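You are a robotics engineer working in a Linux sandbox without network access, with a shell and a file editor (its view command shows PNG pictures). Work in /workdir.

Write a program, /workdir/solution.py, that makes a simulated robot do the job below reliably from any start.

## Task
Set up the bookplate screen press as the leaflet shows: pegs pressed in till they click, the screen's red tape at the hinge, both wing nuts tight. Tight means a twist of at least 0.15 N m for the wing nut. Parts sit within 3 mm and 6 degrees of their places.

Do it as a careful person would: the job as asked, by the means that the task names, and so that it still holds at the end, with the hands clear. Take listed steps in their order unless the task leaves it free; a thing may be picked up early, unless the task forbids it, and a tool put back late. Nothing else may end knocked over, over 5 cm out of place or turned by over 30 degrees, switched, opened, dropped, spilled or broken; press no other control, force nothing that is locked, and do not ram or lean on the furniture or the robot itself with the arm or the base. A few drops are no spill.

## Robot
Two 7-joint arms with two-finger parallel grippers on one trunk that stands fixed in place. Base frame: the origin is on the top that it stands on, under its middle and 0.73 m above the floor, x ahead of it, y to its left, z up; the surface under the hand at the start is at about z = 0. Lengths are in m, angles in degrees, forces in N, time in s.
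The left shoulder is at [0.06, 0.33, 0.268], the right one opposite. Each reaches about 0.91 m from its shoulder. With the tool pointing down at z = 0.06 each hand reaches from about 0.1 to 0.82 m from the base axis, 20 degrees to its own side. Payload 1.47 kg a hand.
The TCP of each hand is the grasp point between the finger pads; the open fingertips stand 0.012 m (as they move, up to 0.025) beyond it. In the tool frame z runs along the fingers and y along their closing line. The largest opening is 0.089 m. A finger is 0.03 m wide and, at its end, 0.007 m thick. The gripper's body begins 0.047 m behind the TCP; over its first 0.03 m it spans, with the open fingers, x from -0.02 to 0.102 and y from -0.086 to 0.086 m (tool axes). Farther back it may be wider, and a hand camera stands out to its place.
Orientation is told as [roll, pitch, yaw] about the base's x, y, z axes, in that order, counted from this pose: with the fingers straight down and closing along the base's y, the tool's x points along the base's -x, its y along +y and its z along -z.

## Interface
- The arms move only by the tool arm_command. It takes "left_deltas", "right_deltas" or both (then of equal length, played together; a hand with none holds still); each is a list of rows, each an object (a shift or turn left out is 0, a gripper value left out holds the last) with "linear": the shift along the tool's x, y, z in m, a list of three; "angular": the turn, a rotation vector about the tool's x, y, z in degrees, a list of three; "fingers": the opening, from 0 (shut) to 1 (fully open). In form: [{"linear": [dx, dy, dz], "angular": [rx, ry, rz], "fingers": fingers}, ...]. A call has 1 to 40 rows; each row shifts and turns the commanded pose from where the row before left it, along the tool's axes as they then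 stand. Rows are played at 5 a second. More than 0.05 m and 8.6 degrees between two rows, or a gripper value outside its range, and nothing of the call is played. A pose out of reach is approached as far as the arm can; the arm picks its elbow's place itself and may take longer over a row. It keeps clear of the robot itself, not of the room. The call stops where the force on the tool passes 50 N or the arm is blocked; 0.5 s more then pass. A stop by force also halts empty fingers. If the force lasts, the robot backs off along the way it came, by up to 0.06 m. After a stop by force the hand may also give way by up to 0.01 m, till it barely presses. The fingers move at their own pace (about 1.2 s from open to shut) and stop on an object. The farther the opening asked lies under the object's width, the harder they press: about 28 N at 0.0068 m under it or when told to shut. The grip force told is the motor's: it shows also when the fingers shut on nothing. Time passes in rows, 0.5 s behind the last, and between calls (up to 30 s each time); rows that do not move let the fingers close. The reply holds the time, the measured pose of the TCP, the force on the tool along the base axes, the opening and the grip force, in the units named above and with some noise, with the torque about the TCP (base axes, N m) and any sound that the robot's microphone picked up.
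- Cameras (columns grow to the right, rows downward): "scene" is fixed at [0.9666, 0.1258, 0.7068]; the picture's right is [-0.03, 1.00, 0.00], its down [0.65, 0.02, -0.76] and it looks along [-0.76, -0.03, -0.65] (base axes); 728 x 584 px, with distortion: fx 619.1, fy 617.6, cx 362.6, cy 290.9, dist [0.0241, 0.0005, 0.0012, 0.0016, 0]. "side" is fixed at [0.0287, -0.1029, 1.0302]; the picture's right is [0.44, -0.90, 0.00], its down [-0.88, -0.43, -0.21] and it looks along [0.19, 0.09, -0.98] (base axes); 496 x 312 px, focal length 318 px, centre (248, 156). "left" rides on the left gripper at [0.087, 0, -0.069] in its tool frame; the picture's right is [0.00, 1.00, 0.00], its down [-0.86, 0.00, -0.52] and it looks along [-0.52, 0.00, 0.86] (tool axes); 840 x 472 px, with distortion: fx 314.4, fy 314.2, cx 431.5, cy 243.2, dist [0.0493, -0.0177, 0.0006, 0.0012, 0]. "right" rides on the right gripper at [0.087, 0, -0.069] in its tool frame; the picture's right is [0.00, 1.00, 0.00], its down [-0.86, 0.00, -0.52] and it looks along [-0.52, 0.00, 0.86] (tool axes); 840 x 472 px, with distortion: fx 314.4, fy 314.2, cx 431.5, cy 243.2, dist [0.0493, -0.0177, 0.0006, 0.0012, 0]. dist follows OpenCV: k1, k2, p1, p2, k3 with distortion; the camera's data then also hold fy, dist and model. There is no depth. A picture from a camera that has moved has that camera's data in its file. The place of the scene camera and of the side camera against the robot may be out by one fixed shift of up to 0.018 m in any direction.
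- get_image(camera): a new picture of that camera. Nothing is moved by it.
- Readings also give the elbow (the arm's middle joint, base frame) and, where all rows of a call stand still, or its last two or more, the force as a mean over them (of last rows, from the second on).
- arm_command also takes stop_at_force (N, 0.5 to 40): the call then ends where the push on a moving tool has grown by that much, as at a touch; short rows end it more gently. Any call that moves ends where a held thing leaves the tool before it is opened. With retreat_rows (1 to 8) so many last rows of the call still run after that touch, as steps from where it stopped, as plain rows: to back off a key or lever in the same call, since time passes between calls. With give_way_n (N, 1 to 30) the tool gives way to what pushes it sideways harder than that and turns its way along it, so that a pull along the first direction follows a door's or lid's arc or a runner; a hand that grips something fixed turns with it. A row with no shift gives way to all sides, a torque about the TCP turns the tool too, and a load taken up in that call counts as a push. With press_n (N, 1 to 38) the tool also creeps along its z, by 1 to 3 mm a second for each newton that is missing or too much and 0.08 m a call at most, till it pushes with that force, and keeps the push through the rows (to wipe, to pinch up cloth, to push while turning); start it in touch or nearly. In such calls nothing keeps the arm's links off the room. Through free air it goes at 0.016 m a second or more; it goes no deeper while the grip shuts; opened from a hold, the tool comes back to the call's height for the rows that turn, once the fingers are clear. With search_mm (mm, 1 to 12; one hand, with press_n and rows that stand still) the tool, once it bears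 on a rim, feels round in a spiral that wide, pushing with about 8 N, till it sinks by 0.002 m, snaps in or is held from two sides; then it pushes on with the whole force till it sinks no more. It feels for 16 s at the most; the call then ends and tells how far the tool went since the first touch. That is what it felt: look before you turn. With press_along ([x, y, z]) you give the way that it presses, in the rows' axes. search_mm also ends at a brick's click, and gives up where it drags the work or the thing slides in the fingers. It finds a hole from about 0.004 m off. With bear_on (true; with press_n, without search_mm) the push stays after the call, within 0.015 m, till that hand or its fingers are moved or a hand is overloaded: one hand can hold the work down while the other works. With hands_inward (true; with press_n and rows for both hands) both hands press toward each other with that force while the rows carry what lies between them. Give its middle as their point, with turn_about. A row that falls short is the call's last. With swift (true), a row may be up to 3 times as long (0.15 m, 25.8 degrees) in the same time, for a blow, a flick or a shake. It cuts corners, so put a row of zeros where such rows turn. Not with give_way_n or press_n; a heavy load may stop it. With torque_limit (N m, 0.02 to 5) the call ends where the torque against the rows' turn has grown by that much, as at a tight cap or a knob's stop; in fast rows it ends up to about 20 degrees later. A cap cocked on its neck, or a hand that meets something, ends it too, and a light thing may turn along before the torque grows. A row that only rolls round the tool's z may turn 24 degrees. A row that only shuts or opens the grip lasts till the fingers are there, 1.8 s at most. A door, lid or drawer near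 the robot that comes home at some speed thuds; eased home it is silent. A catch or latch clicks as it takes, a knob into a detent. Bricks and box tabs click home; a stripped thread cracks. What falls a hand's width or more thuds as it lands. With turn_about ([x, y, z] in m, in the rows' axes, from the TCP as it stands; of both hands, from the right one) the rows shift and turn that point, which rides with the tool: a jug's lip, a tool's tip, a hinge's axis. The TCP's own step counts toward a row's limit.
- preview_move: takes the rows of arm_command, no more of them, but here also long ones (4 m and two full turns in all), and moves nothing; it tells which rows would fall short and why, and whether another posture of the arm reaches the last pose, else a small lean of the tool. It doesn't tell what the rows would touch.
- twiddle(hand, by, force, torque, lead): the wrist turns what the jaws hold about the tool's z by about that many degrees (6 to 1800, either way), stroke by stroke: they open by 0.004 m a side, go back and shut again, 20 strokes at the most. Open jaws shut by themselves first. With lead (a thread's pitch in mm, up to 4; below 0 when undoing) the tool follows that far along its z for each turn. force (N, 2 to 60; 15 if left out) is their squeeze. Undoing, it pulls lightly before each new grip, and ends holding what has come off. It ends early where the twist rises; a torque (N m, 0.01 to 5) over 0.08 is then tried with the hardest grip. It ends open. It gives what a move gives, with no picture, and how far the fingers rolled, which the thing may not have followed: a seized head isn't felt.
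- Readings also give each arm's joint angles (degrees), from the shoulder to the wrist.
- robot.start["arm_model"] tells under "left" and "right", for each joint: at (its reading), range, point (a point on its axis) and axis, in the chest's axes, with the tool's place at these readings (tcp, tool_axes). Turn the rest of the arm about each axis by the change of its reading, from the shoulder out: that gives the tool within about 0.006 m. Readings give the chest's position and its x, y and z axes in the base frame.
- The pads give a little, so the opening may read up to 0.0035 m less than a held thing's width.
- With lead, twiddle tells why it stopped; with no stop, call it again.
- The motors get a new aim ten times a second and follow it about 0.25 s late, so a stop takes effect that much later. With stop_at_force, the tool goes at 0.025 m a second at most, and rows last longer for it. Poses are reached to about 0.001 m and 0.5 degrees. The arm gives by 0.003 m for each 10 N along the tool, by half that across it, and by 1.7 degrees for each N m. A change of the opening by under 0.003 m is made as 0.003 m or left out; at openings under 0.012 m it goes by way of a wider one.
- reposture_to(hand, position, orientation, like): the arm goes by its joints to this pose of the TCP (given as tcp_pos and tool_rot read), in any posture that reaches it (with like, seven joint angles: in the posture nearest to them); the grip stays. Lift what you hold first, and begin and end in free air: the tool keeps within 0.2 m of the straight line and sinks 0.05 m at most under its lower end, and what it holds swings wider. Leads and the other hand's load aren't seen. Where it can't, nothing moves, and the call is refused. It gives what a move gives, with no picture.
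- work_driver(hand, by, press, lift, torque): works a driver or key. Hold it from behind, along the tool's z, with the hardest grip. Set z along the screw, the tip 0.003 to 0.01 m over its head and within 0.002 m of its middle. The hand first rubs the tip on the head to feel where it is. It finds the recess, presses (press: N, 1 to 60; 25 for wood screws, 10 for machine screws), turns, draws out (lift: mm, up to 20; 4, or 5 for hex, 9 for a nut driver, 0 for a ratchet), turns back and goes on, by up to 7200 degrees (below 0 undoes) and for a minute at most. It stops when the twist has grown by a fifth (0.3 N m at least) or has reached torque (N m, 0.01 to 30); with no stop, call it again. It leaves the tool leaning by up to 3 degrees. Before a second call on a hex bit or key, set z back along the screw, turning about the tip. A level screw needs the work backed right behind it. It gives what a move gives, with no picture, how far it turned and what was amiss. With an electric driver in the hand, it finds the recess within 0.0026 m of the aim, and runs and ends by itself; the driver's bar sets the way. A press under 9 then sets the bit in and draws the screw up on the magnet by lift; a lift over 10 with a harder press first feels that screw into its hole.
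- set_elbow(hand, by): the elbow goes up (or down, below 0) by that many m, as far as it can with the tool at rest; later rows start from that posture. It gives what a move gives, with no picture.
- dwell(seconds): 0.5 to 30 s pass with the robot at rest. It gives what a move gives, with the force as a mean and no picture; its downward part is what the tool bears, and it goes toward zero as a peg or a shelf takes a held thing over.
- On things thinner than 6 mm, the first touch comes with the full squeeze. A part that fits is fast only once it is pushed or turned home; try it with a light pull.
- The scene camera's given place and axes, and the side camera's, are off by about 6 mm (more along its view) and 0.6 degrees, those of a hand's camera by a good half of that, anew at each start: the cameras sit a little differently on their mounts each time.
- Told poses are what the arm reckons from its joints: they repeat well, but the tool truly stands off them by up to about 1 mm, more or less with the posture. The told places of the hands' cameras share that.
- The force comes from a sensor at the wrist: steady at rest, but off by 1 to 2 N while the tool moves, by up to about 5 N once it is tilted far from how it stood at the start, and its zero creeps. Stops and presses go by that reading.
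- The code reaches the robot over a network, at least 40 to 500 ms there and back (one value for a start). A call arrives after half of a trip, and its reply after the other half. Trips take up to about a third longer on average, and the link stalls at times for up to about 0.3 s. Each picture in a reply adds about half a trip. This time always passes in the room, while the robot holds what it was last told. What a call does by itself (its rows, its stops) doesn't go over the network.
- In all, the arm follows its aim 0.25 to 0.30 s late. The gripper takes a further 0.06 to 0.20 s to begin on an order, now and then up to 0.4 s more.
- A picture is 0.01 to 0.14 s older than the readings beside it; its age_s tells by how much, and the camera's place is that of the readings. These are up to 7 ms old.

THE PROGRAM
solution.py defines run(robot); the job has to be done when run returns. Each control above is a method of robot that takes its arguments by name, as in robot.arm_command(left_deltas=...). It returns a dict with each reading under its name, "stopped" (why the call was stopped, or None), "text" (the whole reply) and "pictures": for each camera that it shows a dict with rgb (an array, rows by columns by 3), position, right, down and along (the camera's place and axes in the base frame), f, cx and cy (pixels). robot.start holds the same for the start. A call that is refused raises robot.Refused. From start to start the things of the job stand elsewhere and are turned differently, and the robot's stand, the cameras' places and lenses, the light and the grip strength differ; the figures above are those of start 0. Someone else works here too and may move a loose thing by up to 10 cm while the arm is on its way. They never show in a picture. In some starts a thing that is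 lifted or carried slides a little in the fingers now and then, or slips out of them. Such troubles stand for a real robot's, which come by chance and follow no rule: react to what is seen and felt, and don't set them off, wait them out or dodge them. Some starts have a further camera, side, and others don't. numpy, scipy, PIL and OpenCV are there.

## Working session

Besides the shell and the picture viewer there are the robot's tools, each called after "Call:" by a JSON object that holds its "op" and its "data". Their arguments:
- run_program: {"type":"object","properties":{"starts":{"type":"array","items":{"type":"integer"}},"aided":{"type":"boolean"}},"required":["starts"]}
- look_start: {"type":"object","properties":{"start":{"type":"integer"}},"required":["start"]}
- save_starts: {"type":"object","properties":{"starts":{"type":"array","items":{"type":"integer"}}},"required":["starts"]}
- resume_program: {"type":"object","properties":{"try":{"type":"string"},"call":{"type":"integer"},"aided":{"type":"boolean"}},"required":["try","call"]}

Start 0 reads:
t: 0.0
left_tcp_pos: [0.4261, 0.1802, 0.2802]
left_tool_rot: [0.0, 0.0, 0.0]
left_force: [0.0, 0.0, 0.0]
left_moment: [0.0, 0.0, 0.0]
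left_grip_width: 0.0889
left_finger_force: 0.1
left_joint angles: [38.9, -16.5, -14.8, 124.7, -4.4, 71.3, -153.9]
left_elbow: [0.0421, 0.3622, 0.563]
right_tcp_pos: [0.373, -0.1197, 0.3108]
right_tool_rot: [0.0, 0.0, 0.0]
right_force: [0.0, 0.0, 0.0]
right_moment: [0.0, 0.0, 0.0]
right_grip_width: 0.0889
right_finger_force: 0.0
right_joint angles: [50.5, -20.6, -14.0, 123.2, -5.0, 76.8, -141.5]
right_elbow: [0.0351, -0.3811, 0.5599]
chest position: [-0.0002, 0.0, 0.2681]
chest axes: [[1.0, 0.0, 0.0], [0.0, 1.0, 0.0], [0.0, 0.0, 1.0]]
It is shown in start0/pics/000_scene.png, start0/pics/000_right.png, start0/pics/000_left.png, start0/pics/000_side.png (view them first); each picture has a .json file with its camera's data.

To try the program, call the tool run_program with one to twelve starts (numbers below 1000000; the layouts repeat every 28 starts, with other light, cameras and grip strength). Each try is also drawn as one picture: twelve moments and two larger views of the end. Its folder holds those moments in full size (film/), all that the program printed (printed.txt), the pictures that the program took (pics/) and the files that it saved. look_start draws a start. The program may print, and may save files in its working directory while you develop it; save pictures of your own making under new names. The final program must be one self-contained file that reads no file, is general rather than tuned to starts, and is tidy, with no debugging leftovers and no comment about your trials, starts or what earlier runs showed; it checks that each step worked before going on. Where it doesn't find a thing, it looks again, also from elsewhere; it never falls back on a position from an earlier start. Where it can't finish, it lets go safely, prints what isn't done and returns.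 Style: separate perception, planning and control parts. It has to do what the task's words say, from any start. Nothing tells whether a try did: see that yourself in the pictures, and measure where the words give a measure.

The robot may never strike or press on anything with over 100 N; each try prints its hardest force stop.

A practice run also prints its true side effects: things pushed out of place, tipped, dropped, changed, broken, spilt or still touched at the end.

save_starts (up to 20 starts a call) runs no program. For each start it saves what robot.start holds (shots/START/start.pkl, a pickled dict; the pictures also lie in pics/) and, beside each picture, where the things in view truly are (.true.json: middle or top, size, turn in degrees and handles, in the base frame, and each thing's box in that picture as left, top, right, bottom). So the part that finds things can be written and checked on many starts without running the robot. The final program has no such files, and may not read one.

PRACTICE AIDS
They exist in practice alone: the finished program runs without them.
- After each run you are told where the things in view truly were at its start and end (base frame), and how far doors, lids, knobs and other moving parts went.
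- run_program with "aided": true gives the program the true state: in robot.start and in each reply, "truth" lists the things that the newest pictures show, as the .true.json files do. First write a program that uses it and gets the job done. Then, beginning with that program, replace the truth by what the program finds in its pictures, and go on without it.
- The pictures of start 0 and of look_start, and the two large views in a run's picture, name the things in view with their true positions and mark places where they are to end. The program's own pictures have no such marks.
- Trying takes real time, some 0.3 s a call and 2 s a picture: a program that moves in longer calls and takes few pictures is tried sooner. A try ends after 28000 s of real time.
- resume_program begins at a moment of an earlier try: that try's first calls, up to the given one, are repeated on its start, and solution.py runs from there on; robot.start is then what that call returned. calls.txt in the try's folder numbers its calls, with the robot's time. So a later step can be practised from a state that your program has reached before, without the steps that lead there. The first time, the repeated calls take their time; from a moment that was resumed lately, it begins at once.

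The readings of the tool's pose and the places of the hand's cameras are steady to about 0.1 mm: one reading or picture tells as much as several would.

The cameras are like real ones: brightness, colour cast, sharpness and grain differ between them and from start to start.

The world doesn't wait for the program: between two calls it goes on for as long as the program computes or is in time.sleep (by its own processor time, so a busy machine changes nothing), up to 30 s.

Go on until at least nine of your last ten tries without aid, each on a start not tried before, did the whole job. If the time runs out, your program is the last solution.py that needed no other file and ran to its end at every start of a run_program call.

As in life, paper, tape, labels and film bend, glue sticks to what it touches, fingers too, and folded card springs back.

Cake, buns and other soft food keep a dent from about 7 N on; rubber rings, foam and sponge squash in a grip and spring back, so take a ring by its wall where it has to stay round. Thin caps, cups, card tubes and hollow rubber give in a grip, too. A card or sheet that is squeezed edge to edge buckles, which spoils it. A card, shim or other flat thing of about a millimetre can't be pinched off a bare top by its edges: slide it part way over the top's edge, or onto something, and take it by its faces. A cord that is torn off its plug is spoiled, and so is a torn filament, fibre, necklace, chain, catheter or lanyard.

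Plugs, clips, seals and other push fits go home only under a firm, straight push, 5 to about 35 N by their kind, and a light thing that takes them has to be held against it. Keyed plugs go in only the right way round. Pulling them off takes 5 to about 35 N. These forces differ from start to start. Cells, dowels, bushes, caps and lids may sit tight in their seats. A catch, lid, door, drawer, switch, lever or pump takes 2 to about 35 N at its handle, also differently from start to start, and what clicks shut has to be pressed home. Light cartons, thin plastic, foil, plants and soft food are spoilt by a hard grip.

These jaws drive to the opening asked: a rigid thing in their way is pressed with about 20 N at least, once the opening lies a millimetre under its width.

```bash
cd /workdir; ls -laR . | head -50; cat start0/pics/*.json; python3 -V; nproc; free -g
```

```text
.:
total 16
drwxr-xr-x  4 agent agent 4096 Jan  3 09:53 .
drwxr-xr-x 22 root  root  4096 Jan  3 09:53 ..
drwxr-xr-x  2 agent agent 4096 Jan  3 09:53 pics
drwxr-xr-x  3 agent agent 4096 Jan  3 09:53 start0

./pics:
total 8
drwxr-xr-x 2 agent agent 4096 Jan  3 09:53 .
drwxr-xr-x 4 agent agent 4096 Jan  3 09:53 ..

./start0:
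total 12
drwxr-xr-x 3 agent agent 4096 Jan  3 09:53 .
drwxr-xr-x 4 agent agent 4096 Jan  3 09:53 ..
drwxr-xr-x 2 agent agent 4096 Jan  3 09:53 pics

./start0/pics:
total 1920
drwxr-xr-x 2 agent agent   4096 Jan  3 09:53 .
drwxr-xr-x 3 agent agent   4096 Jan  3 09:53 ..
-rw-r--r-- 1 agent agent    272 Jan  1  1970 000_left.json
-rw-r--r-- 1 agent agent 606319 Jan  1  1970 000_left.png
-rw-r--r-- 1 agent agent    273 Jan  1  1970 000_right.json
-rw-r--r-- 1 agent agent 520468 Jan  1  1970 000_right.png
-rw-r--r-- 1 agent agent    274 Jan  1  1970 000_scene.json
-rw-r--r-- 1 agent agent 561120 Jan  1  1970 000_scene.png
-rw-r--r-- 1 agent agent    198 Jan  1  1970 000_side.json
-rw-r--r-- 1 agent agent 242730 Jan  1  1970 000_side.png
{"position": [0.3397, 0.1804, 0.3496], "right": [-0.0005, 1.0, 0.001], "down": [0.8559, -0.0001, 0.5172], "along": [0.5172, 0.001, -0.8559], "f": 314.4, "cx": 431.5, "cy": 243.2, "fy": 314.2, "dist": [0.0493, -0.0177, 0.0006, 0.0012, 0], "model": "radial", "age_s": 0.041}{"position": [0.2866, -0.1196, 0.3797], "right": [-0.0006, 1.0, 0.0017], "down": [0.856, -0.0003, 0.5169], "along": [0.5169, 0.0018, -0.856], "f": 314.4, "cx": 431.5, "cy": 243.2, "fy": 314.2, "dist": [0.0493, -0.0177, 0.0006, 0.0012, 0], "model": "radial", "age_s": 0.024}{"position": [0.9666, 0.1258, 0.7068], "right": [-0.0337, 0.9994, 0.0], "down": [0.6453, 0.0218, -0.7636], "along": [-0.7632, -0.0257, -0.6457], "f": 619.1, "cx": 362.6, "cy": 290.9, "fy": 617.6, "dist": [0.0241, 0.0005, 0.0012, 0.0016, 0], "model": "radial", "age_s": 0.04}{"position": [0.0287, -0.1029, 1.0302], "right": [0.4366, -0.8996, 0.0], "down": [-0.8802, -0.4272, -0.2068], "along": [0.1861, 0.0903, -0.9784], "f": 317.9, "cx": 248.0, "cy": 156.0, "age_s": 0.09}Python 3.13.15
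2
               total        used        free      shared  buff/cache   available
Mem:               3           0           3           0           0           3
Swap:              0           0           0
```

View /workdir/start0/pics/000_scene.png

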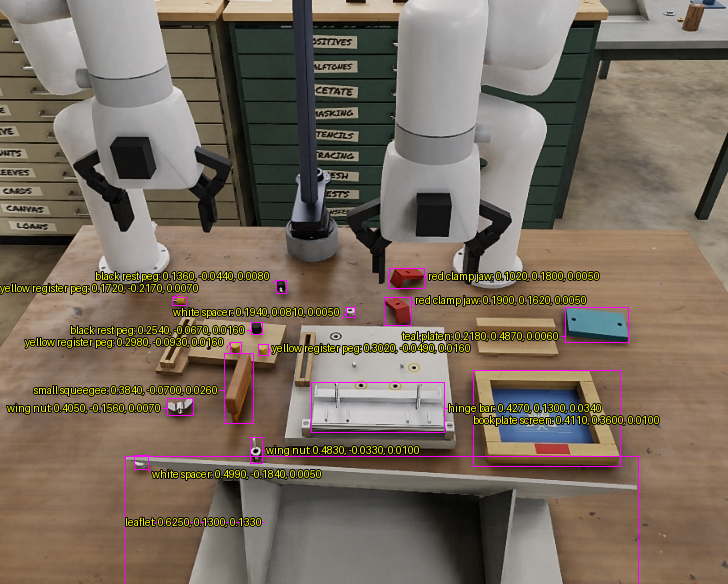

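View /workdir/start0/pics/000_right.png

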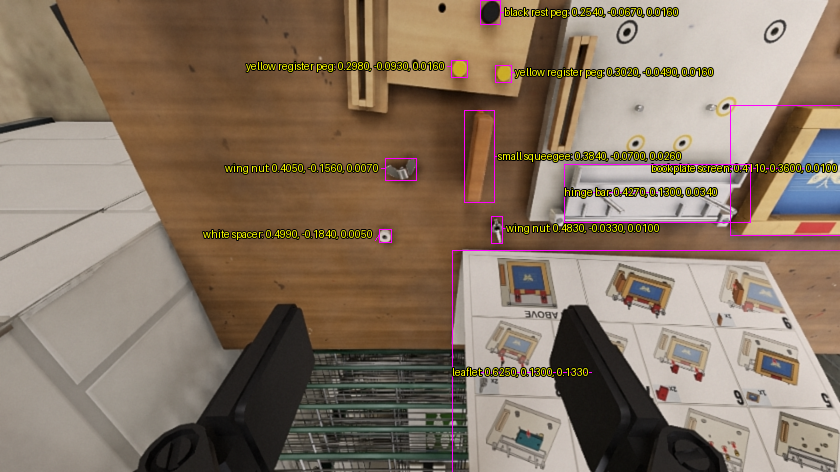

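View /workdir/start0/pics/000_left.png

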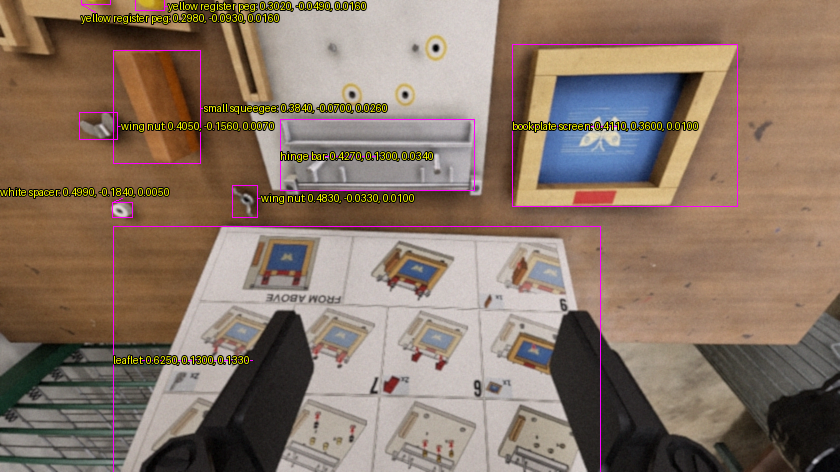

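View /workdir/start0/pics/000_side.png

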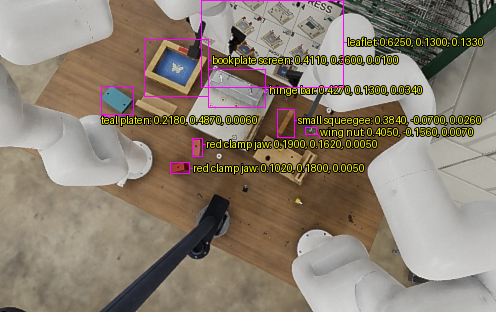

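Call:
{"op": "save_starts", "data": {"starts": [0,1,2,3,4,5,6,7,8,9,10,11,12,13,14,15,16,17,18,19]}}

```text
shots/0: start.pkl, pics/000_scene.true.json, pics/000_right.true.json, pics/000_left.true.json, pics/000_side.true.json
shots/1: start.pkl, pics/000_scene.true.json, pics/000_right.true.json, pics/000_left.true.json, pics/000_side.true.json
shots/2: start.pkl, pics/000_scene.true.json, pics/000_right.true.json, pics/000_left.true.json, pics/000_side.true.json
shots/3: start.pkl, pics/000_scene.true.json, pics/000_right.true.json, pics/000_left.true.json, pics/000_side.true.json
shots/4: start.pkl, pics/000_scene.true.json, pics/000_right.true.json, pics/000_left.true.json, pics/000_side.true.json
shots/5: start.pkl, pics/000_scene.true.json, pics/000_right.true.json, pics/000_left.true.json, pics/000_side.true.json
shots/6: start.pkl, pics/000_scene.true.json, pics/000_right.true.json, pics/000_left.true.json, pics/000_side.true.json
shots/7: start.pkl, pics/000_scene.true.json, pics/000_right.true.json, pics/000_left.true.json, pics/000_side.true.json
shots/8: start.pkl, pics/000_scene.true.json, pics/000_right.true.json, pics/000_left.true.json, pics/000_side.true.json
shots/9: start.pkl, pics/000_scene.true.json, pics/000_right.true.json, pics/000_left.true.json, pics/000_side.true.json
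shots/10: start.pkl, pics/000_scene.true.json, pics/000_right.true.json, pics/000_left.true.json, pics/000_side.true.json
shots/11: start.pkl, pics/000_scene.true.json, pics/000_right.true.json, pics/000_left.true.json, pics/000_side.true.json
shots/12: start.pkl, pics/000_scene.true.json, pics/000_right.true.json, pics/000_left.true.json, pics/000_side.true.json
shots/13: start.pkl, pics/000_scene.true.json, pics/000_right.true.json, pics/000_left.true.json, pics/000_side.true.json
shots/14: start.pkl, pics/000_scene.true.json, pics/000_right.true.json, pics/000_left.true.json, pics/000_side.true.json
shots/15: start.pkl, pics/000_scene.true.json, pics/000_right.true.json, pics/000_left.true.json, pics/000_side.true.json
shots/16: start.pkl, pics/000_scene.true.json, pics/000_right.true.json, pics/000_left.true.json, pics/000_side.true.json
shots/17: start.pkl, pics/000_scene.true.json, pics/000_right.true.json, pics/000_left.true.json, pics/000_side.true.json
shots/18: start.pkl, pics/000_scene.true.json, pics/000_right.true.json, pics/000_left.true.json, pics/000_side.true.json
shots/19: start.pkl, pics/000_scene.true.json, pics/000_right.true.json, pics/000_left.true.json, pics/000_side.true.json
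```

Call:
{"op": "look_start", "data": {"start": 1}}

```text
t: 0.0
left_tcp_pos: [0.3837, 0.0793, 0.3441]
left_tool_rot: [-0.1, 0.0, 0.0]
left_force: [0.0, 0.0, 0.0]
left_moment: [0.0, 0.0, 0.0]
left_grip_width: 0.0887
left_finger_force: 0.0
left_joint angles: [39.7, -13.5, -1.8, 112.0, -0.4, 81.4, -141.9]
left_elbow: [0.0482, 0.3421, 0.5652]
right_tcp_pos: [0.4841, -0.3127, 0.2746]
right_tool_rot: [-0.1, 0.1, 0.0]
right_force: [0.0, 0.0, 0.0]
right_moment: [0.0, 0.0, 0.0]
right_grip_width: 0.0887
right_finger_force: 0.0
right_joint angles: [73.0, -23.7, -61.0, 119.2, -21.5, 74.1, -159.6]
right_elbow: [0.0762, -0.4338, 0.5471]
chest position: [-0.0002, -0.0, 0.2679]
chest axes: [[1.0, -0.0002, 0.0], [0.0002, 1.0, 0.0], [0.0, 0.0, 1.0]]
pictures: runs/002_start1/pics/000_scene.png, runs/002_start1/pics/000_right.png, runs/002_start1/pics/000_left.png, runs/002_start1/pics/000_side.png
```

Call:
{"op": "save_starts", "data": {"starts": [20,21,22,23,24,25,26,27]}}

```text
shots/20: start.pkl, pics/000_scene.true.json, pics/000_right.true.json, pics/000_left.true.json, pics/000_side.true.json
shots/21: start.pkl, pics/000_scene.true.json, pics/000_right.true.json, pics/000_left.true.json, pics/000_side.true.json
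shots/22: start.pkl, pics/000_scene.true.json, pics/000_right.true.json, pics/000_left.true.json, pics/000_side.true.json
shots/23: start.pkl, pics/000_scene.true.json, pics/000_right.true.json, pics/000_left.true.json, pics/000_side.true.json
shots/24: start.pkl, pics/000_scene.true.json, pics/000_right.true.json, pics/000_left.true.json, pics/000_side.true.json
shots/25: start.pkl, pics/000_scene.true.json, pics/000_right.true.json, pics/000_left.true.json, pics/000_side.true.json
shots/26: start.pkl, pics/000_scene.true.json, pics/000_right.true.json, pics/000_left.true.json, pics/000_side.true.json
shots/27: start.pkl, pics/000_scene.true.json, pics/000_right.true.json, pics/000_left.true.json, pics/000_side.true.json
```

```bash
cd /workdir; ls shots/0 shots/0/pics; cat shots/0/pics/000_scene.true.json; python3 -c "
import pickle
d=pickle.load(open('shots/0/start.pkl','rb'))
for k,v in d.items():
    if k=='pictures':
        for c,p in v.items(): print(c,{a:(b if a!='rgb' else b.shape) for a,b in p.items()})
    else: print(k,repr(v))
"; pip list 2>/dev/null
```

```text
shots/0:
pics
start.pkl

shots/0/pics:
000_left.json
000_left.png
000_left.true.json
000_right.json
000_right.png
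000_right.true.json
000_scene.json
000_scene.png
000_scene.true.json
000_side.json
000_side.png
000_side.true.json
{"time_s": 0.0, "things": [{"name": "teal platen", "centre": [0.218, 0.487, 0.006], "size": [0.092, 0.058, 0.012], "yaw": -98.0, "tilt": 0, "foot_top_z": [0.0, 0.012], "box": [565, 307, 628, 342]}, {"name": "bookplate screen", "centre": [0.411, 0.36, 0.01], "size": [0.17, 0.15, 0.02], "yaw": -90.0, "tilt": 0, "foot_top_z": [0.0, 0.02], "box": [473, 370, 620, 466]}, {"name": "red clamp jaw", "centre": [0.102, 0.18, 0.005], "size": [0.024, 0.054, 0.028], "yaw": -146.0, "tilt": 23, "foot_top_z": [-0.018, 0.029], "box": [389, 268, 424, 288]}, {"name": "white spacer", "centre": [0.499, -0.184, 0.005], "size": [0.016, 0.015, 0.009], "yaw": -28.0, "tilt": 0, "foot_top_z": [0.0, 0.009], "box": [134, 455, 148, 469]}, {"name": "red clamp jaw", "centre": [0.19, 0.162, 0.005], "size": [0.024, 0.054, 0.028], "yaw": -69.0, "tilt": 23, "foot_top_z": [-0.018, 0.029], "box": [384, 297, 411, 325]}, {"name": "white spacer", "centre": [0.194, 0.081, 0.005], "size": [0.016, 0.015, 0.009], "yaw": 175.0, "tilt": 0, "foot_top_z": [0.0, 0.009], "box": [346, 307, 355, 317]}, {"name": "small squeegee", "centre": [0.384, -0.07, 0.026], "size": [0.016, 0.09, 0.052], "yaw": -94.0, "tilt": 0, "foot_top_z": [0.0, 0.052], "box": [224, 353, 253, 423]}, {"name": "yellow register peg", "centre": [0.302, -0.049, 0.016], "size": [0.014, 0.014, 0.023], "yaw": -95.0, "tilt": 0, "foot_top_z": [0.004, 0.027], "box": [258, 344, 268, 355]}, {"name": "yellow register peg", "centre": [0.298, -0.093, 0.016], "size": [0.014, 0.014, 0.023], "yaw": -95.0, "tilt": 0, "foot_top_z": [0.004, 0.027], "box": [230, 342, 241, 353]}, {"name": "yellow register peg", "centre": [0.172, -0.217, 0.007], "size": [0.014, 0.014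, 0.023], "yaw": -94.0, "tilt": 90, "foot_top_z": [0.0, 0.014], "box": [172, 297, 186, 305]}, {"name": "black rest peg", "centre": [0.254, -0.067, 0.016], "size": [0.016, 0.016, 0.024], "yaw": -95.0, "tilt": 0, "foot_top_z": [0.004, 0.028], "box": [251, 322, 262, 334]}, {"name": "black rest peg", "centre": [0.136, -0.044, 0.008], "size": [0.016, 0.016, 0.024], "yaw": 10.0, "tilt": 90, "foot_top_z": [0.0, 0.016], "box": [276, 280, 286, 293]}, {"name": "wing nut", "centre": [0.483, -0.033, 0.01], "size": [0.014, 0.036, 0.02], "yaw": -74.0, "tilt": 0, "foot_top_z": [0.0, 0.02], "box": [250, 437, 262, 463]}, {"name": "wing nut", "centre": [0.405, -0.156, 0.007], "size": [0.014, 0.036, 0.02], "yaw": -163.0, "tilt": 90, "foot_top_z": [0.0, 0.014], "box": [167, 398, 193, 415]}, {"name": "hinge bar", "centre": [0.427, 0.13, 0.034], "moves": "turns", "axis": [0.0, 1.0, 0.0], "pivot": [0.457, 0.13, 0.032], "now": -0.0, "shut_open": [0.0, 70.0], "box": [311, 382, 444, 432]}, {"name": "leaflet", "centre": [0.625, 0.13, 0.133], "size": [0.42, 0.193, 0.265], "yaw": -92.0, "tilt": 0, "foot_top_z": [0.0, 0.265], "box": [125, 456, 638, 588]}]}stopped None
text 't: 0.0\nleft_tcp_pos: [0.4261, 0.1802, 0.2802]\nleft_tool_rot: [0.0, 0.0, 0.0]\nleft_force: [0.0, 0.0, 0.0]\nleft_moment: [0.0, 0.0, 0.0]\nleft_grip_width: 0.0889\nleft_finger_force: 0.1\nleft_joint angles: [38.9, -16.5, -14.8, 124.7, -4.4, 71.3, -153.9]\nleft_elbow: [0.0421, 0.3622, 0.563]\nright_tcp_pos: [0.373, -0.1197, 0.3108]\nright_tool_rot: [0.0, 0.0, 0.0]\nright_force: [0.0, 0.0, 0.0]\nright_moment: [0.0, 0.0, 0.0]\nright_grip_width: 0.0889\nright_finger_force: 0.0\nright_joint angles: [50.5, -20.6, -14.0, 123.2, -5.0, 76.8, -141.5]\nright_elbow: [0.0351, -0.3811, 0.5599]\nchest position: [-0.0002, 0.0, 0.2681]\nchest axes: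 [[1.0, 0.0, 0.0], [0.0, 1.0, 0.0], [0.0, 0.0, 1.0]]'
t 0.0
left_tcp_pos [0.4261, 0.1802, 0.2802]
left_tool_rot [0.0, 0.0, 0.0]
left_force [0.0, 0.0, 0.0]
left_moment [0.0, 0.0, 0.0]
left_grip_width 0.0889
left_finger_force 0.1
left_joint angles [38.9, -16.5, -14.8, 124.7, -4.4, 71.3, -153.9]
left_elbow [0.0421, 0.3622, 0.563]
right_tcp_pos [0.373, -0.1197, 0.3108]
right_tool_rot [0.0, 0.0, 0.0]
right_force [0.0, 0.0, 0.0]
right_moment [0.0, 0.0, 0.0]
right_grip_width 0.0889
right_finger_force 0.0
right_joint angles [50.5, -20.6, -14.0, 123.2, -5.0, 76.8, -141.5]
right_elbow [0.0351, -0.3811, 0.5599]
chest position [-0.0002, 0.0, 0.2681]
chest axes [[1.0, 0.0, 0.0], [0.0, 1.0, 0.0], [0.0, 0.0, 1.0]]
scene {'position': array([0.9666, 0.1258, 0.7068]), 'right': array([-0.0337,  0.9994,  0.    ]), 'down': array([ 0.6453,  0.0218, -0.7636]), 'along': array([-0.7632, -0.0257, -0.6457]), 'f': 619.1, 'cx': 362.6, 'cy': 290.9, 'fy': 617.6, 'dist': array([0.0241, 0.0005, 0.0012, 0.0016, 0.    ]), 'model': 'radial', 'age_s': 0.04, 'rgb': (584, 728, 3)}
right {'position': array([ 0.2866, -0.1196,  0.3797]), 'right': array([-6.0e-04,  1.0e+00,  1.7e-03]), 'down': array([ 8.560e-01, -3.000e-04,  5.169e-01]), 'along': array([ 0.5169,  0.0018, -0.856 ]), 'f': 314.4, 'cx': 431.5, 'cy': 243.2, 'fy': 314.2, 'dist': array([ 0.0493, -0.0177,  0.0006,  0.0012,  0.    ]), 'model': 'radial', 'age_s': 0.024, 'rgb': (472, 840, 3)}
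left {'position': array([0.3397, 0.1804, 0.3496]), 'right': array([-5.e-04,  1.e+00,  1.e-03]), 'down': array([ 8.559e-01, -1.000e-04,  5.172e-01]), 'along': array([ 0.5172,  0.001 , -0.8559]), 'f': 314.4, 'cx': 431.5, 'cy': 243.2, 'fy': 314.2, 'dist': array([ 0.0493, -0.0177,  0.0006,  0.0012,  0.    ]), 'model': 'radial', 'age_s': 0.041, 'rgb': (472, 840, 3)}
side {'position': array([ 0.0287, -0.1029,  1.0302]), 'right': array([ 0.4366, -0.8996,  0.    ]), 'down': array([-0.8802, -0.4272, -0.2068]), 'along': array([ 0.1861,  0.0903, -0.9784]), 'f': 317.9, 'cx': 248.0, 'cy': 156.0, 'age_s': 0.09, 'rgb': (312, 496, 3)}
arm_model {'left': {'at': [38.91, -16.5, -14.8, 124.67, -4.39, 71.34, -153.9], 'range': [[-175.0, 175.0], [-116.0, 118.0], [-175.0, 175.0], [-3.0, 181.0], [-175.0, 175.0], [-95.0, 178.0], [-175.0, 175.0]], 'point': [[0.06, 0.33, 0.0], [0.06, 0.33, 0.0], [-0.0047, 0.3823, 0.281], [0.0415, 0.3621, 0.2954], [0.3578, 0.2138, 0.2592], [0.3578, 0.2138, 0.2592], [0.4261, 0.1804, 0.1622]], 'axis': [[0.0, 0.0, -1.0], [0.6282, 0.7781, 0.0], [0.221, -0.1784, -0.9588], [0.4167, 0.9061, -0.0726], [-0.8509, 0.4169, 0.3196], [0.44, 0.898, 0.0], [-0.0003, 0.0001, 1.0]], 'slides': [False, False, False, False, False, False, False], 'tcp': [0.4261, 0.1803, 0.0124], 'tool_axes': [[-1.0, 0.0, -0.0003], [0.0, 1.0, -0.0001], [0.0003, -0.0001, -1.0]]}, 'right': {'at': [50.51, -20.56, -13.97, 123.21, -4.97, 76.84, -141.48], 'range': [[-175.0, 175.0], [-116.0, 118.0], [-175.0, 175.0], [-3.0, 181.0], [-175.0, 175.0], [-95.0, 178.0], [-175.0, 175.0]], 'point': [[0.06, -0.33, 0.0], [0.06, -0.33, 0.0], [-0.0054, -0.4094, 0.2744], [0.0347, -0.3807, 0.2923], [0.3135, -0.1672, 0.2895], [0.3135, -0.1672, 0.2895], [0.3729, -0.1198, 0.1925]], 'axis': [[0.0, 0.0, 1.0], [-0.7717, 0.6359, 0.0],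 [-0.2234, -0.271, 0.9363], [-0.6051, 0.7916, 0.0848], [0.7617, 0.6066, -0.2276], [-0.6229, 0.7823, 0.0004], [-0.0002, 0.0003, -1.0]], 'slides': [False, False, False, False, False, False, False], 'tcp': [0.3729, -0.1198, 0.0427], 'tool_axes': [[-1.0, -0.0002, 0.0002], [-0.0002, 1.0, 0.0003], [-0.0002, 0.0003, -1.0]]}}
```

View /workdir/runs/002_start1/pics/000_scene.png

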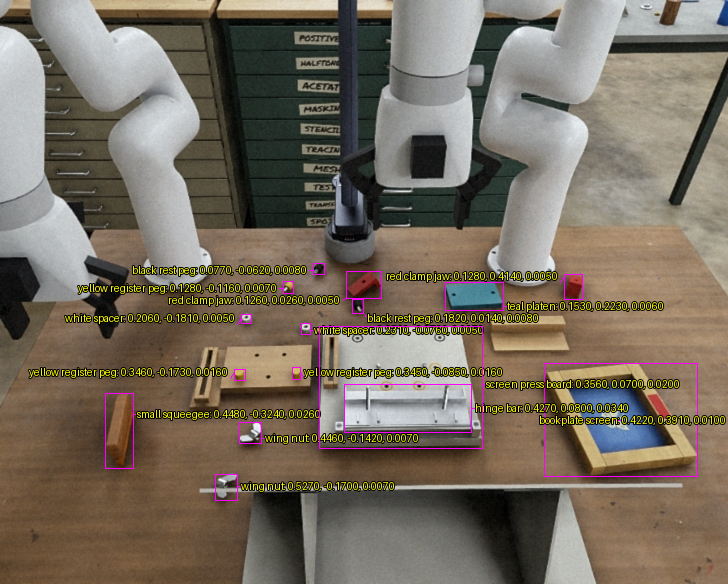

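```bash
cd /workdir; cat > /tmp/m.py <<'E'
import json,glob
from PIL import Image
for s in range(28):
    T={}
    for f in glob.glob(f'shots/{s}/pics/*.true.json'):
        for t in json.load(open(f))['things']:
            T[(t['name'],tuple(t.get('centre',t.get('top',[]))))]=t
    print('== start',s, len(glob.glob(f'shots/{s}/pics/*.png')))
    for k in sorted(T):
        t=T[k]
        if s<3: print('  ',{a:b for a,b in t.items() if a!='box'})
for part in range(2):
    M=Image.new('RGB',(728*2,370*4))
    for i in range(8):
        s=part*8+i+2
        im=Image.open(f'shots/{s}/pics/000_scene.png').crop((0,214,728,584))
        M.paste(im,((i%2)*728,(i//2)*370))
    M.save(f'/tmp/m{part}.png')
E
python3 /tmp/m.py
```

```text
== start 0 4
   {'name': 'black rest peg', 'centre': [0.136, -0.044, 0.008], 'size': [0.016, 0.016, 0.024], 'yaw': 10.0, 'tilt': 90, 'foot_top_z': [0.0, 0.016]}
   {'name': 'black rest peg', 'centre': [0.254, -0.067, 0.016], 'size': [0.016, 0.016, 0.024], 'yaw': -95.0, 'tilt': 0, 'foot_top_z': [0.004, 0.028]}
   {'name': 'bookplate screen', 'centre': [0.411, 0.36, 0.01], 'size': [0.17, 0.15, 0.02], 'yaw': -90.0, 'tilt': 0, 'foot_top_z': [0.0, 0.02]}
   {'name': 'hinge bar', 'centre': [0.427, 0.13, 0.034], 'moves': 'turns', 'axis': [0.0, 1.0, 0.0], 'pivot': [0.457, 0.13, 0.032], 'now': -0.0, 'shut_open': [0.0, 70.0]}
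   {'name': 'leaflet', 'centre': [0.625, 0.13, 0.133], 'size': [0.42, 0.193, 0.265], 'yaw': -92.0, 'tilt': 0, 'foot_top_z': [0.0, 0.265]}
   {'name': 'red clamp jaw', 'centre': [0.102, 0.18, 0.005], 'size': [0.024, 0.054, 0.028], 'yaw': -146.0, 'tilt': 23, 'foot_top_z': [-0.018, 0.029]}
   {'name': 'red clamp jaw', 'centre': [0.19, 0.162, 0.005], 'size': [0.024, 0.054, 0.028], 'yaw': -69.0, 'tilt': 23, 'foot_top_z': [-0.018, 0.029]}
   {'name': 'small squeegee', 'centre': [0.384, -0.07, 0.026], 'size': [0.016, 0.09, 0.052], 'yaw': -94.0, 'tilt': 0, 'foot_top_z': [0.0, 0.052]}
   {'name': 'teal platen', 'centre': [0.218, 0.487, 0.006], 'size': [0.092, 0.058, 0.012], 'yaw': -98.0, 'tilt': 0, 'foot_top_z': [0.0, 0.012]}
   {'name': 'white spacer', 'centre': [0.194, 0.081, 0.005], 'size': [0.016, 0.015, 0.009], 'yaw': 175.0, 'tilt': 0, 'foot_top_z': [0.0, 0.009]}
   {'name': 'white spacer', 'centre': [0.499, -0.184, 0.005], 'size': [0.016, 0.015, 0.009], 'yaw': -28.0, 'tilt': 0, 'foot_top_z': [0.0, 0.009]}
   {'name': 'wing nut', 'centre': [0.405, -0.156, 0.007], 'size': [0.014, 0.036, 0.02], 'yaw': -163.0, 'tilt': 90, 'foot_top_z': [0.0, 0.014]}
   {'name': 'wing nut', 'centre': [0.483, -0.033, 0.01], 'size': [0.014, 0.036, 0.02], 'yaw': -74.0, 'tilt': 0, 'foot_top_z': [0.0, 0.02]}
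   {'name': 'yellow register peg', 'centre': [0.172, -0.217, 0.007], 'size': [0.014, 0.014, 0.023], 'yaw': -94.0, 'tilt': 90, 'foot_top_z': [0.0, 0.014]}
   {'name': 'yellow register peg', 'centre': [0.298, -0.093, 0.016], 'size': [0.014, 0.014, 0.023], 'yaw': -95.0, 'tilt': 0, 'foot_top_z': [0.004, 0.027]}
   {'name': 'yellow register peg', 'centre': [0.302, -0.049, 0.016], 'size': [0.014, 0.014, 0.023], 'yaw': -95.0, 'tilt': 0, 'foot_top_z': [0.004, 0.027]}
== start 1 4
   {'name': 'black rest peg', 'centre': [0.077, -0.062, 0.008], 'size': [0.016, 0.016, 0.024], 'yaw': -28.0, 'tilt': 90, 'foot_top_z': [0.0, 0.016]}
   {'name': 'black rest peg', 'centre': [0.182, 0.014, 0.008], 'size': [0.016, 0.016, 0.024], 'yaw': 13.0, 'tilt': 90, 'foot_top_z': [0.0, 0.016]}
   {'name': 'bookplate screen', 'centre': [0.422, 0.391, 0.01], 'size': [0.17, 0.15, 0.02], 'yaw': 7.0, 'tilt': 0, 'foot_top_z': [0.0, 0.02]}
   {'name': 'hinge bar', 'centre': [0.427, 0.08, 0.034], 'moves': 'turns', 'axis': [0.0, 1.0, 0.0], 'pivot': [0.457, 0.08, 0.032], 'now': -0.0, 'shut_open': [0.0, 70.0]}
   {'name': 'red clamp jaw', 'centre': [0.126, 0.026, 0.005], 'size': [0.024, 0.054, 0.028], 'yaw': 31.0, 'tilt': 23, 'foot_top_z': [-0.018, 0.029]}
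   {'name': 'red clamp jaw', 'centre': [0.128, 0.414, 0.005], 'size': [0.024, 0.054, 0.028], 'yaw': -113.0, 'tilt': 23, 'foot_top_z': [-0.018, 0.029]}
   {'name': 'screen press board', 'centre': [0.356, 0.07, 0.02], 'size': [0.23, 0.222, 0.039], 'yaw': -90.0, 'tilt': 0, 'foot_top_z': [0.0, 0.039]}
   {'name': 'small squeegee', 'centre': [0.448, -0.324, 0.026], 'size': [0.016, 0.09, 0.052], 'yaw': 97.0, 'tilt': 0, 'foot_top_z': [0.0, 0.052]}
   {'name': 'teal platen', 'centre': [0.153, 0.223, 0.006], 'size': [0.092, 0.058, 0.012], 'yaw': 94.0, 'tilt': 0, 'foot_top_z': [0.0, 0.012]}
   {'name': 'white spacer', 'centre': [0.206, -0.181, 0.005], 'size': [0.016, 0.015, 0.009], 'yaw': 143.0, 'tilt': 0, 'foot_top_z': [0.0, 0.009]}
   {'name': 'white spacer', 'centre': [0.231, -0.076, 0.005], 'size': [0.016, 0.015, 0.009], 'yaw': 1.0, 'tilt': 0, 'foot_top_z': [0.0, 0.009]}
   {'name': 'wing nut', 'centre': [0.446, -0.142, 0.007], 'size': [0.014, 0.036, 0.02], 'yaw': -128.0, 'tilt': 90, 'foot_top_z': [0.0, 0.014]}
   {'name': 'wing nut', 'centre': [0.527, -0.17, 0.007], 'size': [0.014, 0.036, 0.02], 'yaw': 68.0, 'tilt': 90, 'foot_top_z': [0.0, 0.014]}
   {'name': 'yellow register peg', 'centre': [0.128, -0.116, 0.007], 'size': [0.014, 0.014, 0.023], 'yaw': -27.0, 'tilt': 90, 'foot_top_z': [0.0, 0.014]}
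   {'name': 'yellow register peg', 'centre': [0.345, -0.085, 0.016], 'size': [0.014, 0.014, 0.023], 'yaw': -89.0, 'tilt': 0, 'foot_top_z': [0.004, 0.027]}
   {'name': 'yellow register peg', 'centre': [0.346, -0.173, 0.016], 'size': [0.014, 0.014, 0.023], 'yaw': -89.0, 'tilt': 0, 'foot_top_z': [0.004, 0.027]}
== start 2 4
   {'name': 'black rest peg', 'centre': [0.109, -0.026, 0.008], 'size': [0.016, 0.016, 0.024], 'yaw': 164.0, 'tilt': 90, 'foot_top_z': [0.0, 0.016]}
   {'name': 'black rest peg', 'centre': [0.263, -0.018, 0.016], 'size': [0.016, 0.016, 0.024], 'yaw': -91.0, 'tilt': 0, 'foot_top_z': [0.004, 0.028]}
   {'name': 'bookplate screen', 'centre': [0.415, 0.41, 0.01], 'size': [0.17, 0.15, 0.02], 'yaw': -88.0, 'tilt': 0, 'foot_top_z': [0.0, 0.02]}
   {'name': 'hinge bar', 'centre': [0.427, 0.18, 0.034], 'moves': 'turns', 'axis': [0.0, 1.0, 0.0], 'pivot': [0.457, 0.18, 0.032], 'now': -0.0, 'shut_open': [0.0, 70.0]}
   {'name': 'red clamp jaw', 'centre': [0.168, 0.339, 0.005], 'size': [0.024, 0.054, 0.028], 'yaw': -102.0, 'tilt': 23, 'foot_top_z': [-0.018, 0.029]}
   {'name': 'red clamp jaw', 'centre': [0.181, 0.604, 0.005], 'size': [0.024, 0.054, 0.028], 'yaw': 167.0, 'tilt': 23, 'foot_top_z': [-0.018, 0.029]}
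   {'name': 'screen press board', 'centre': [0.356, 0.17, 0.02], 'size': [0.23, 0.222, 0.039], 'yaw': -90.0, 'tilt': 0, 'foot_top_z': [0.0, 0.039]}
   {'name': 'small squeegee', 'centre': [0.589, -0.116, 0.026], 'size': [0.016, 0.09, 0.052], 'yaw': -35.0, 'tilt': 0, 'foot_top_z': [0.0, 0.052]}
   {'name': 'teal platen', 'centre': [0.307, 0.589, 0.006], 'size': [0.092, 0.058, 0.012], 'yaw': 16.0, 'tilt': 0, 'foot_top_z': [0.0, 0.012]}
   {'name': 'white spacer', 'centre': [0.197, 0.262, 0.005], 'size': [0.016, 0.015, 0.009], 'yaw': 112.0, 'tilt': 0, 'foot_top_z': [0.0, 0.009]}
   {'name': 'white spacer', 'centre': [0.446, -0.175, 0.005], 'size': [0.016, 0.015, 0.009], 'yaw': -97.0, 'tilt': 0, 'foot_top_z': [0.0, 0.009]}
   {'name': 'wing nut', 'centre': [0.408, -0.101, 0.007], 'size': [0.014, 0.036, 0.02], 'yaw': 38.0, 'tilt': 90, 'foot_top_z': [0.0, 0.014]}
   {'name': 'wing nut', 'centre': [0.464, 0.002, 0.007], 'size': [0.014, 0.036, 0.02], 'yaw': -164.0, 'tilt': 90, 'foot_top_z': [0.0, 0.014]}
   {'name': 'yellow register peg', 'centre': [0.308, -0.085, 0.016], 'size': [0.014, 0.014, 0.023], 'yaw': -91.0, 'tilt': 0, 'foot_top_z': [0.004, 0.027]}
   {'name': 'yellow register peg', 'centre': [0.309, -0.041, 0.016], 'size': [0.014, 0.014, 0.023], 'yaw': -91.0, 'tilt': 0, 'foot_top_z': [0.004, 0.027]}
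   {'name': 'yellow register peg', 'centre': [0.396, -0.01, 0.007], 'size': [0.014, 0.014, 0.023], 'yaw': -163.0, 'tilt': 90, 'foot_top_z': [0.0, 0.014]}
== start 3 4
== start 4 4
== start 5 4
== start 6 4
== start 7 4
== start 8 4
== start 9 4
== start 10 4
== start 11 4
== start 12 4
== start 13 4
== start 14 4
== start 15 4
== start 16 4
== start 17 4
== start 18 4
== start 19 4
== start 20 4
== start 21 4
== start 22 4
== start 23 4
== start 24 4
== start 25 4
== start 26 4
== start 27 4
```

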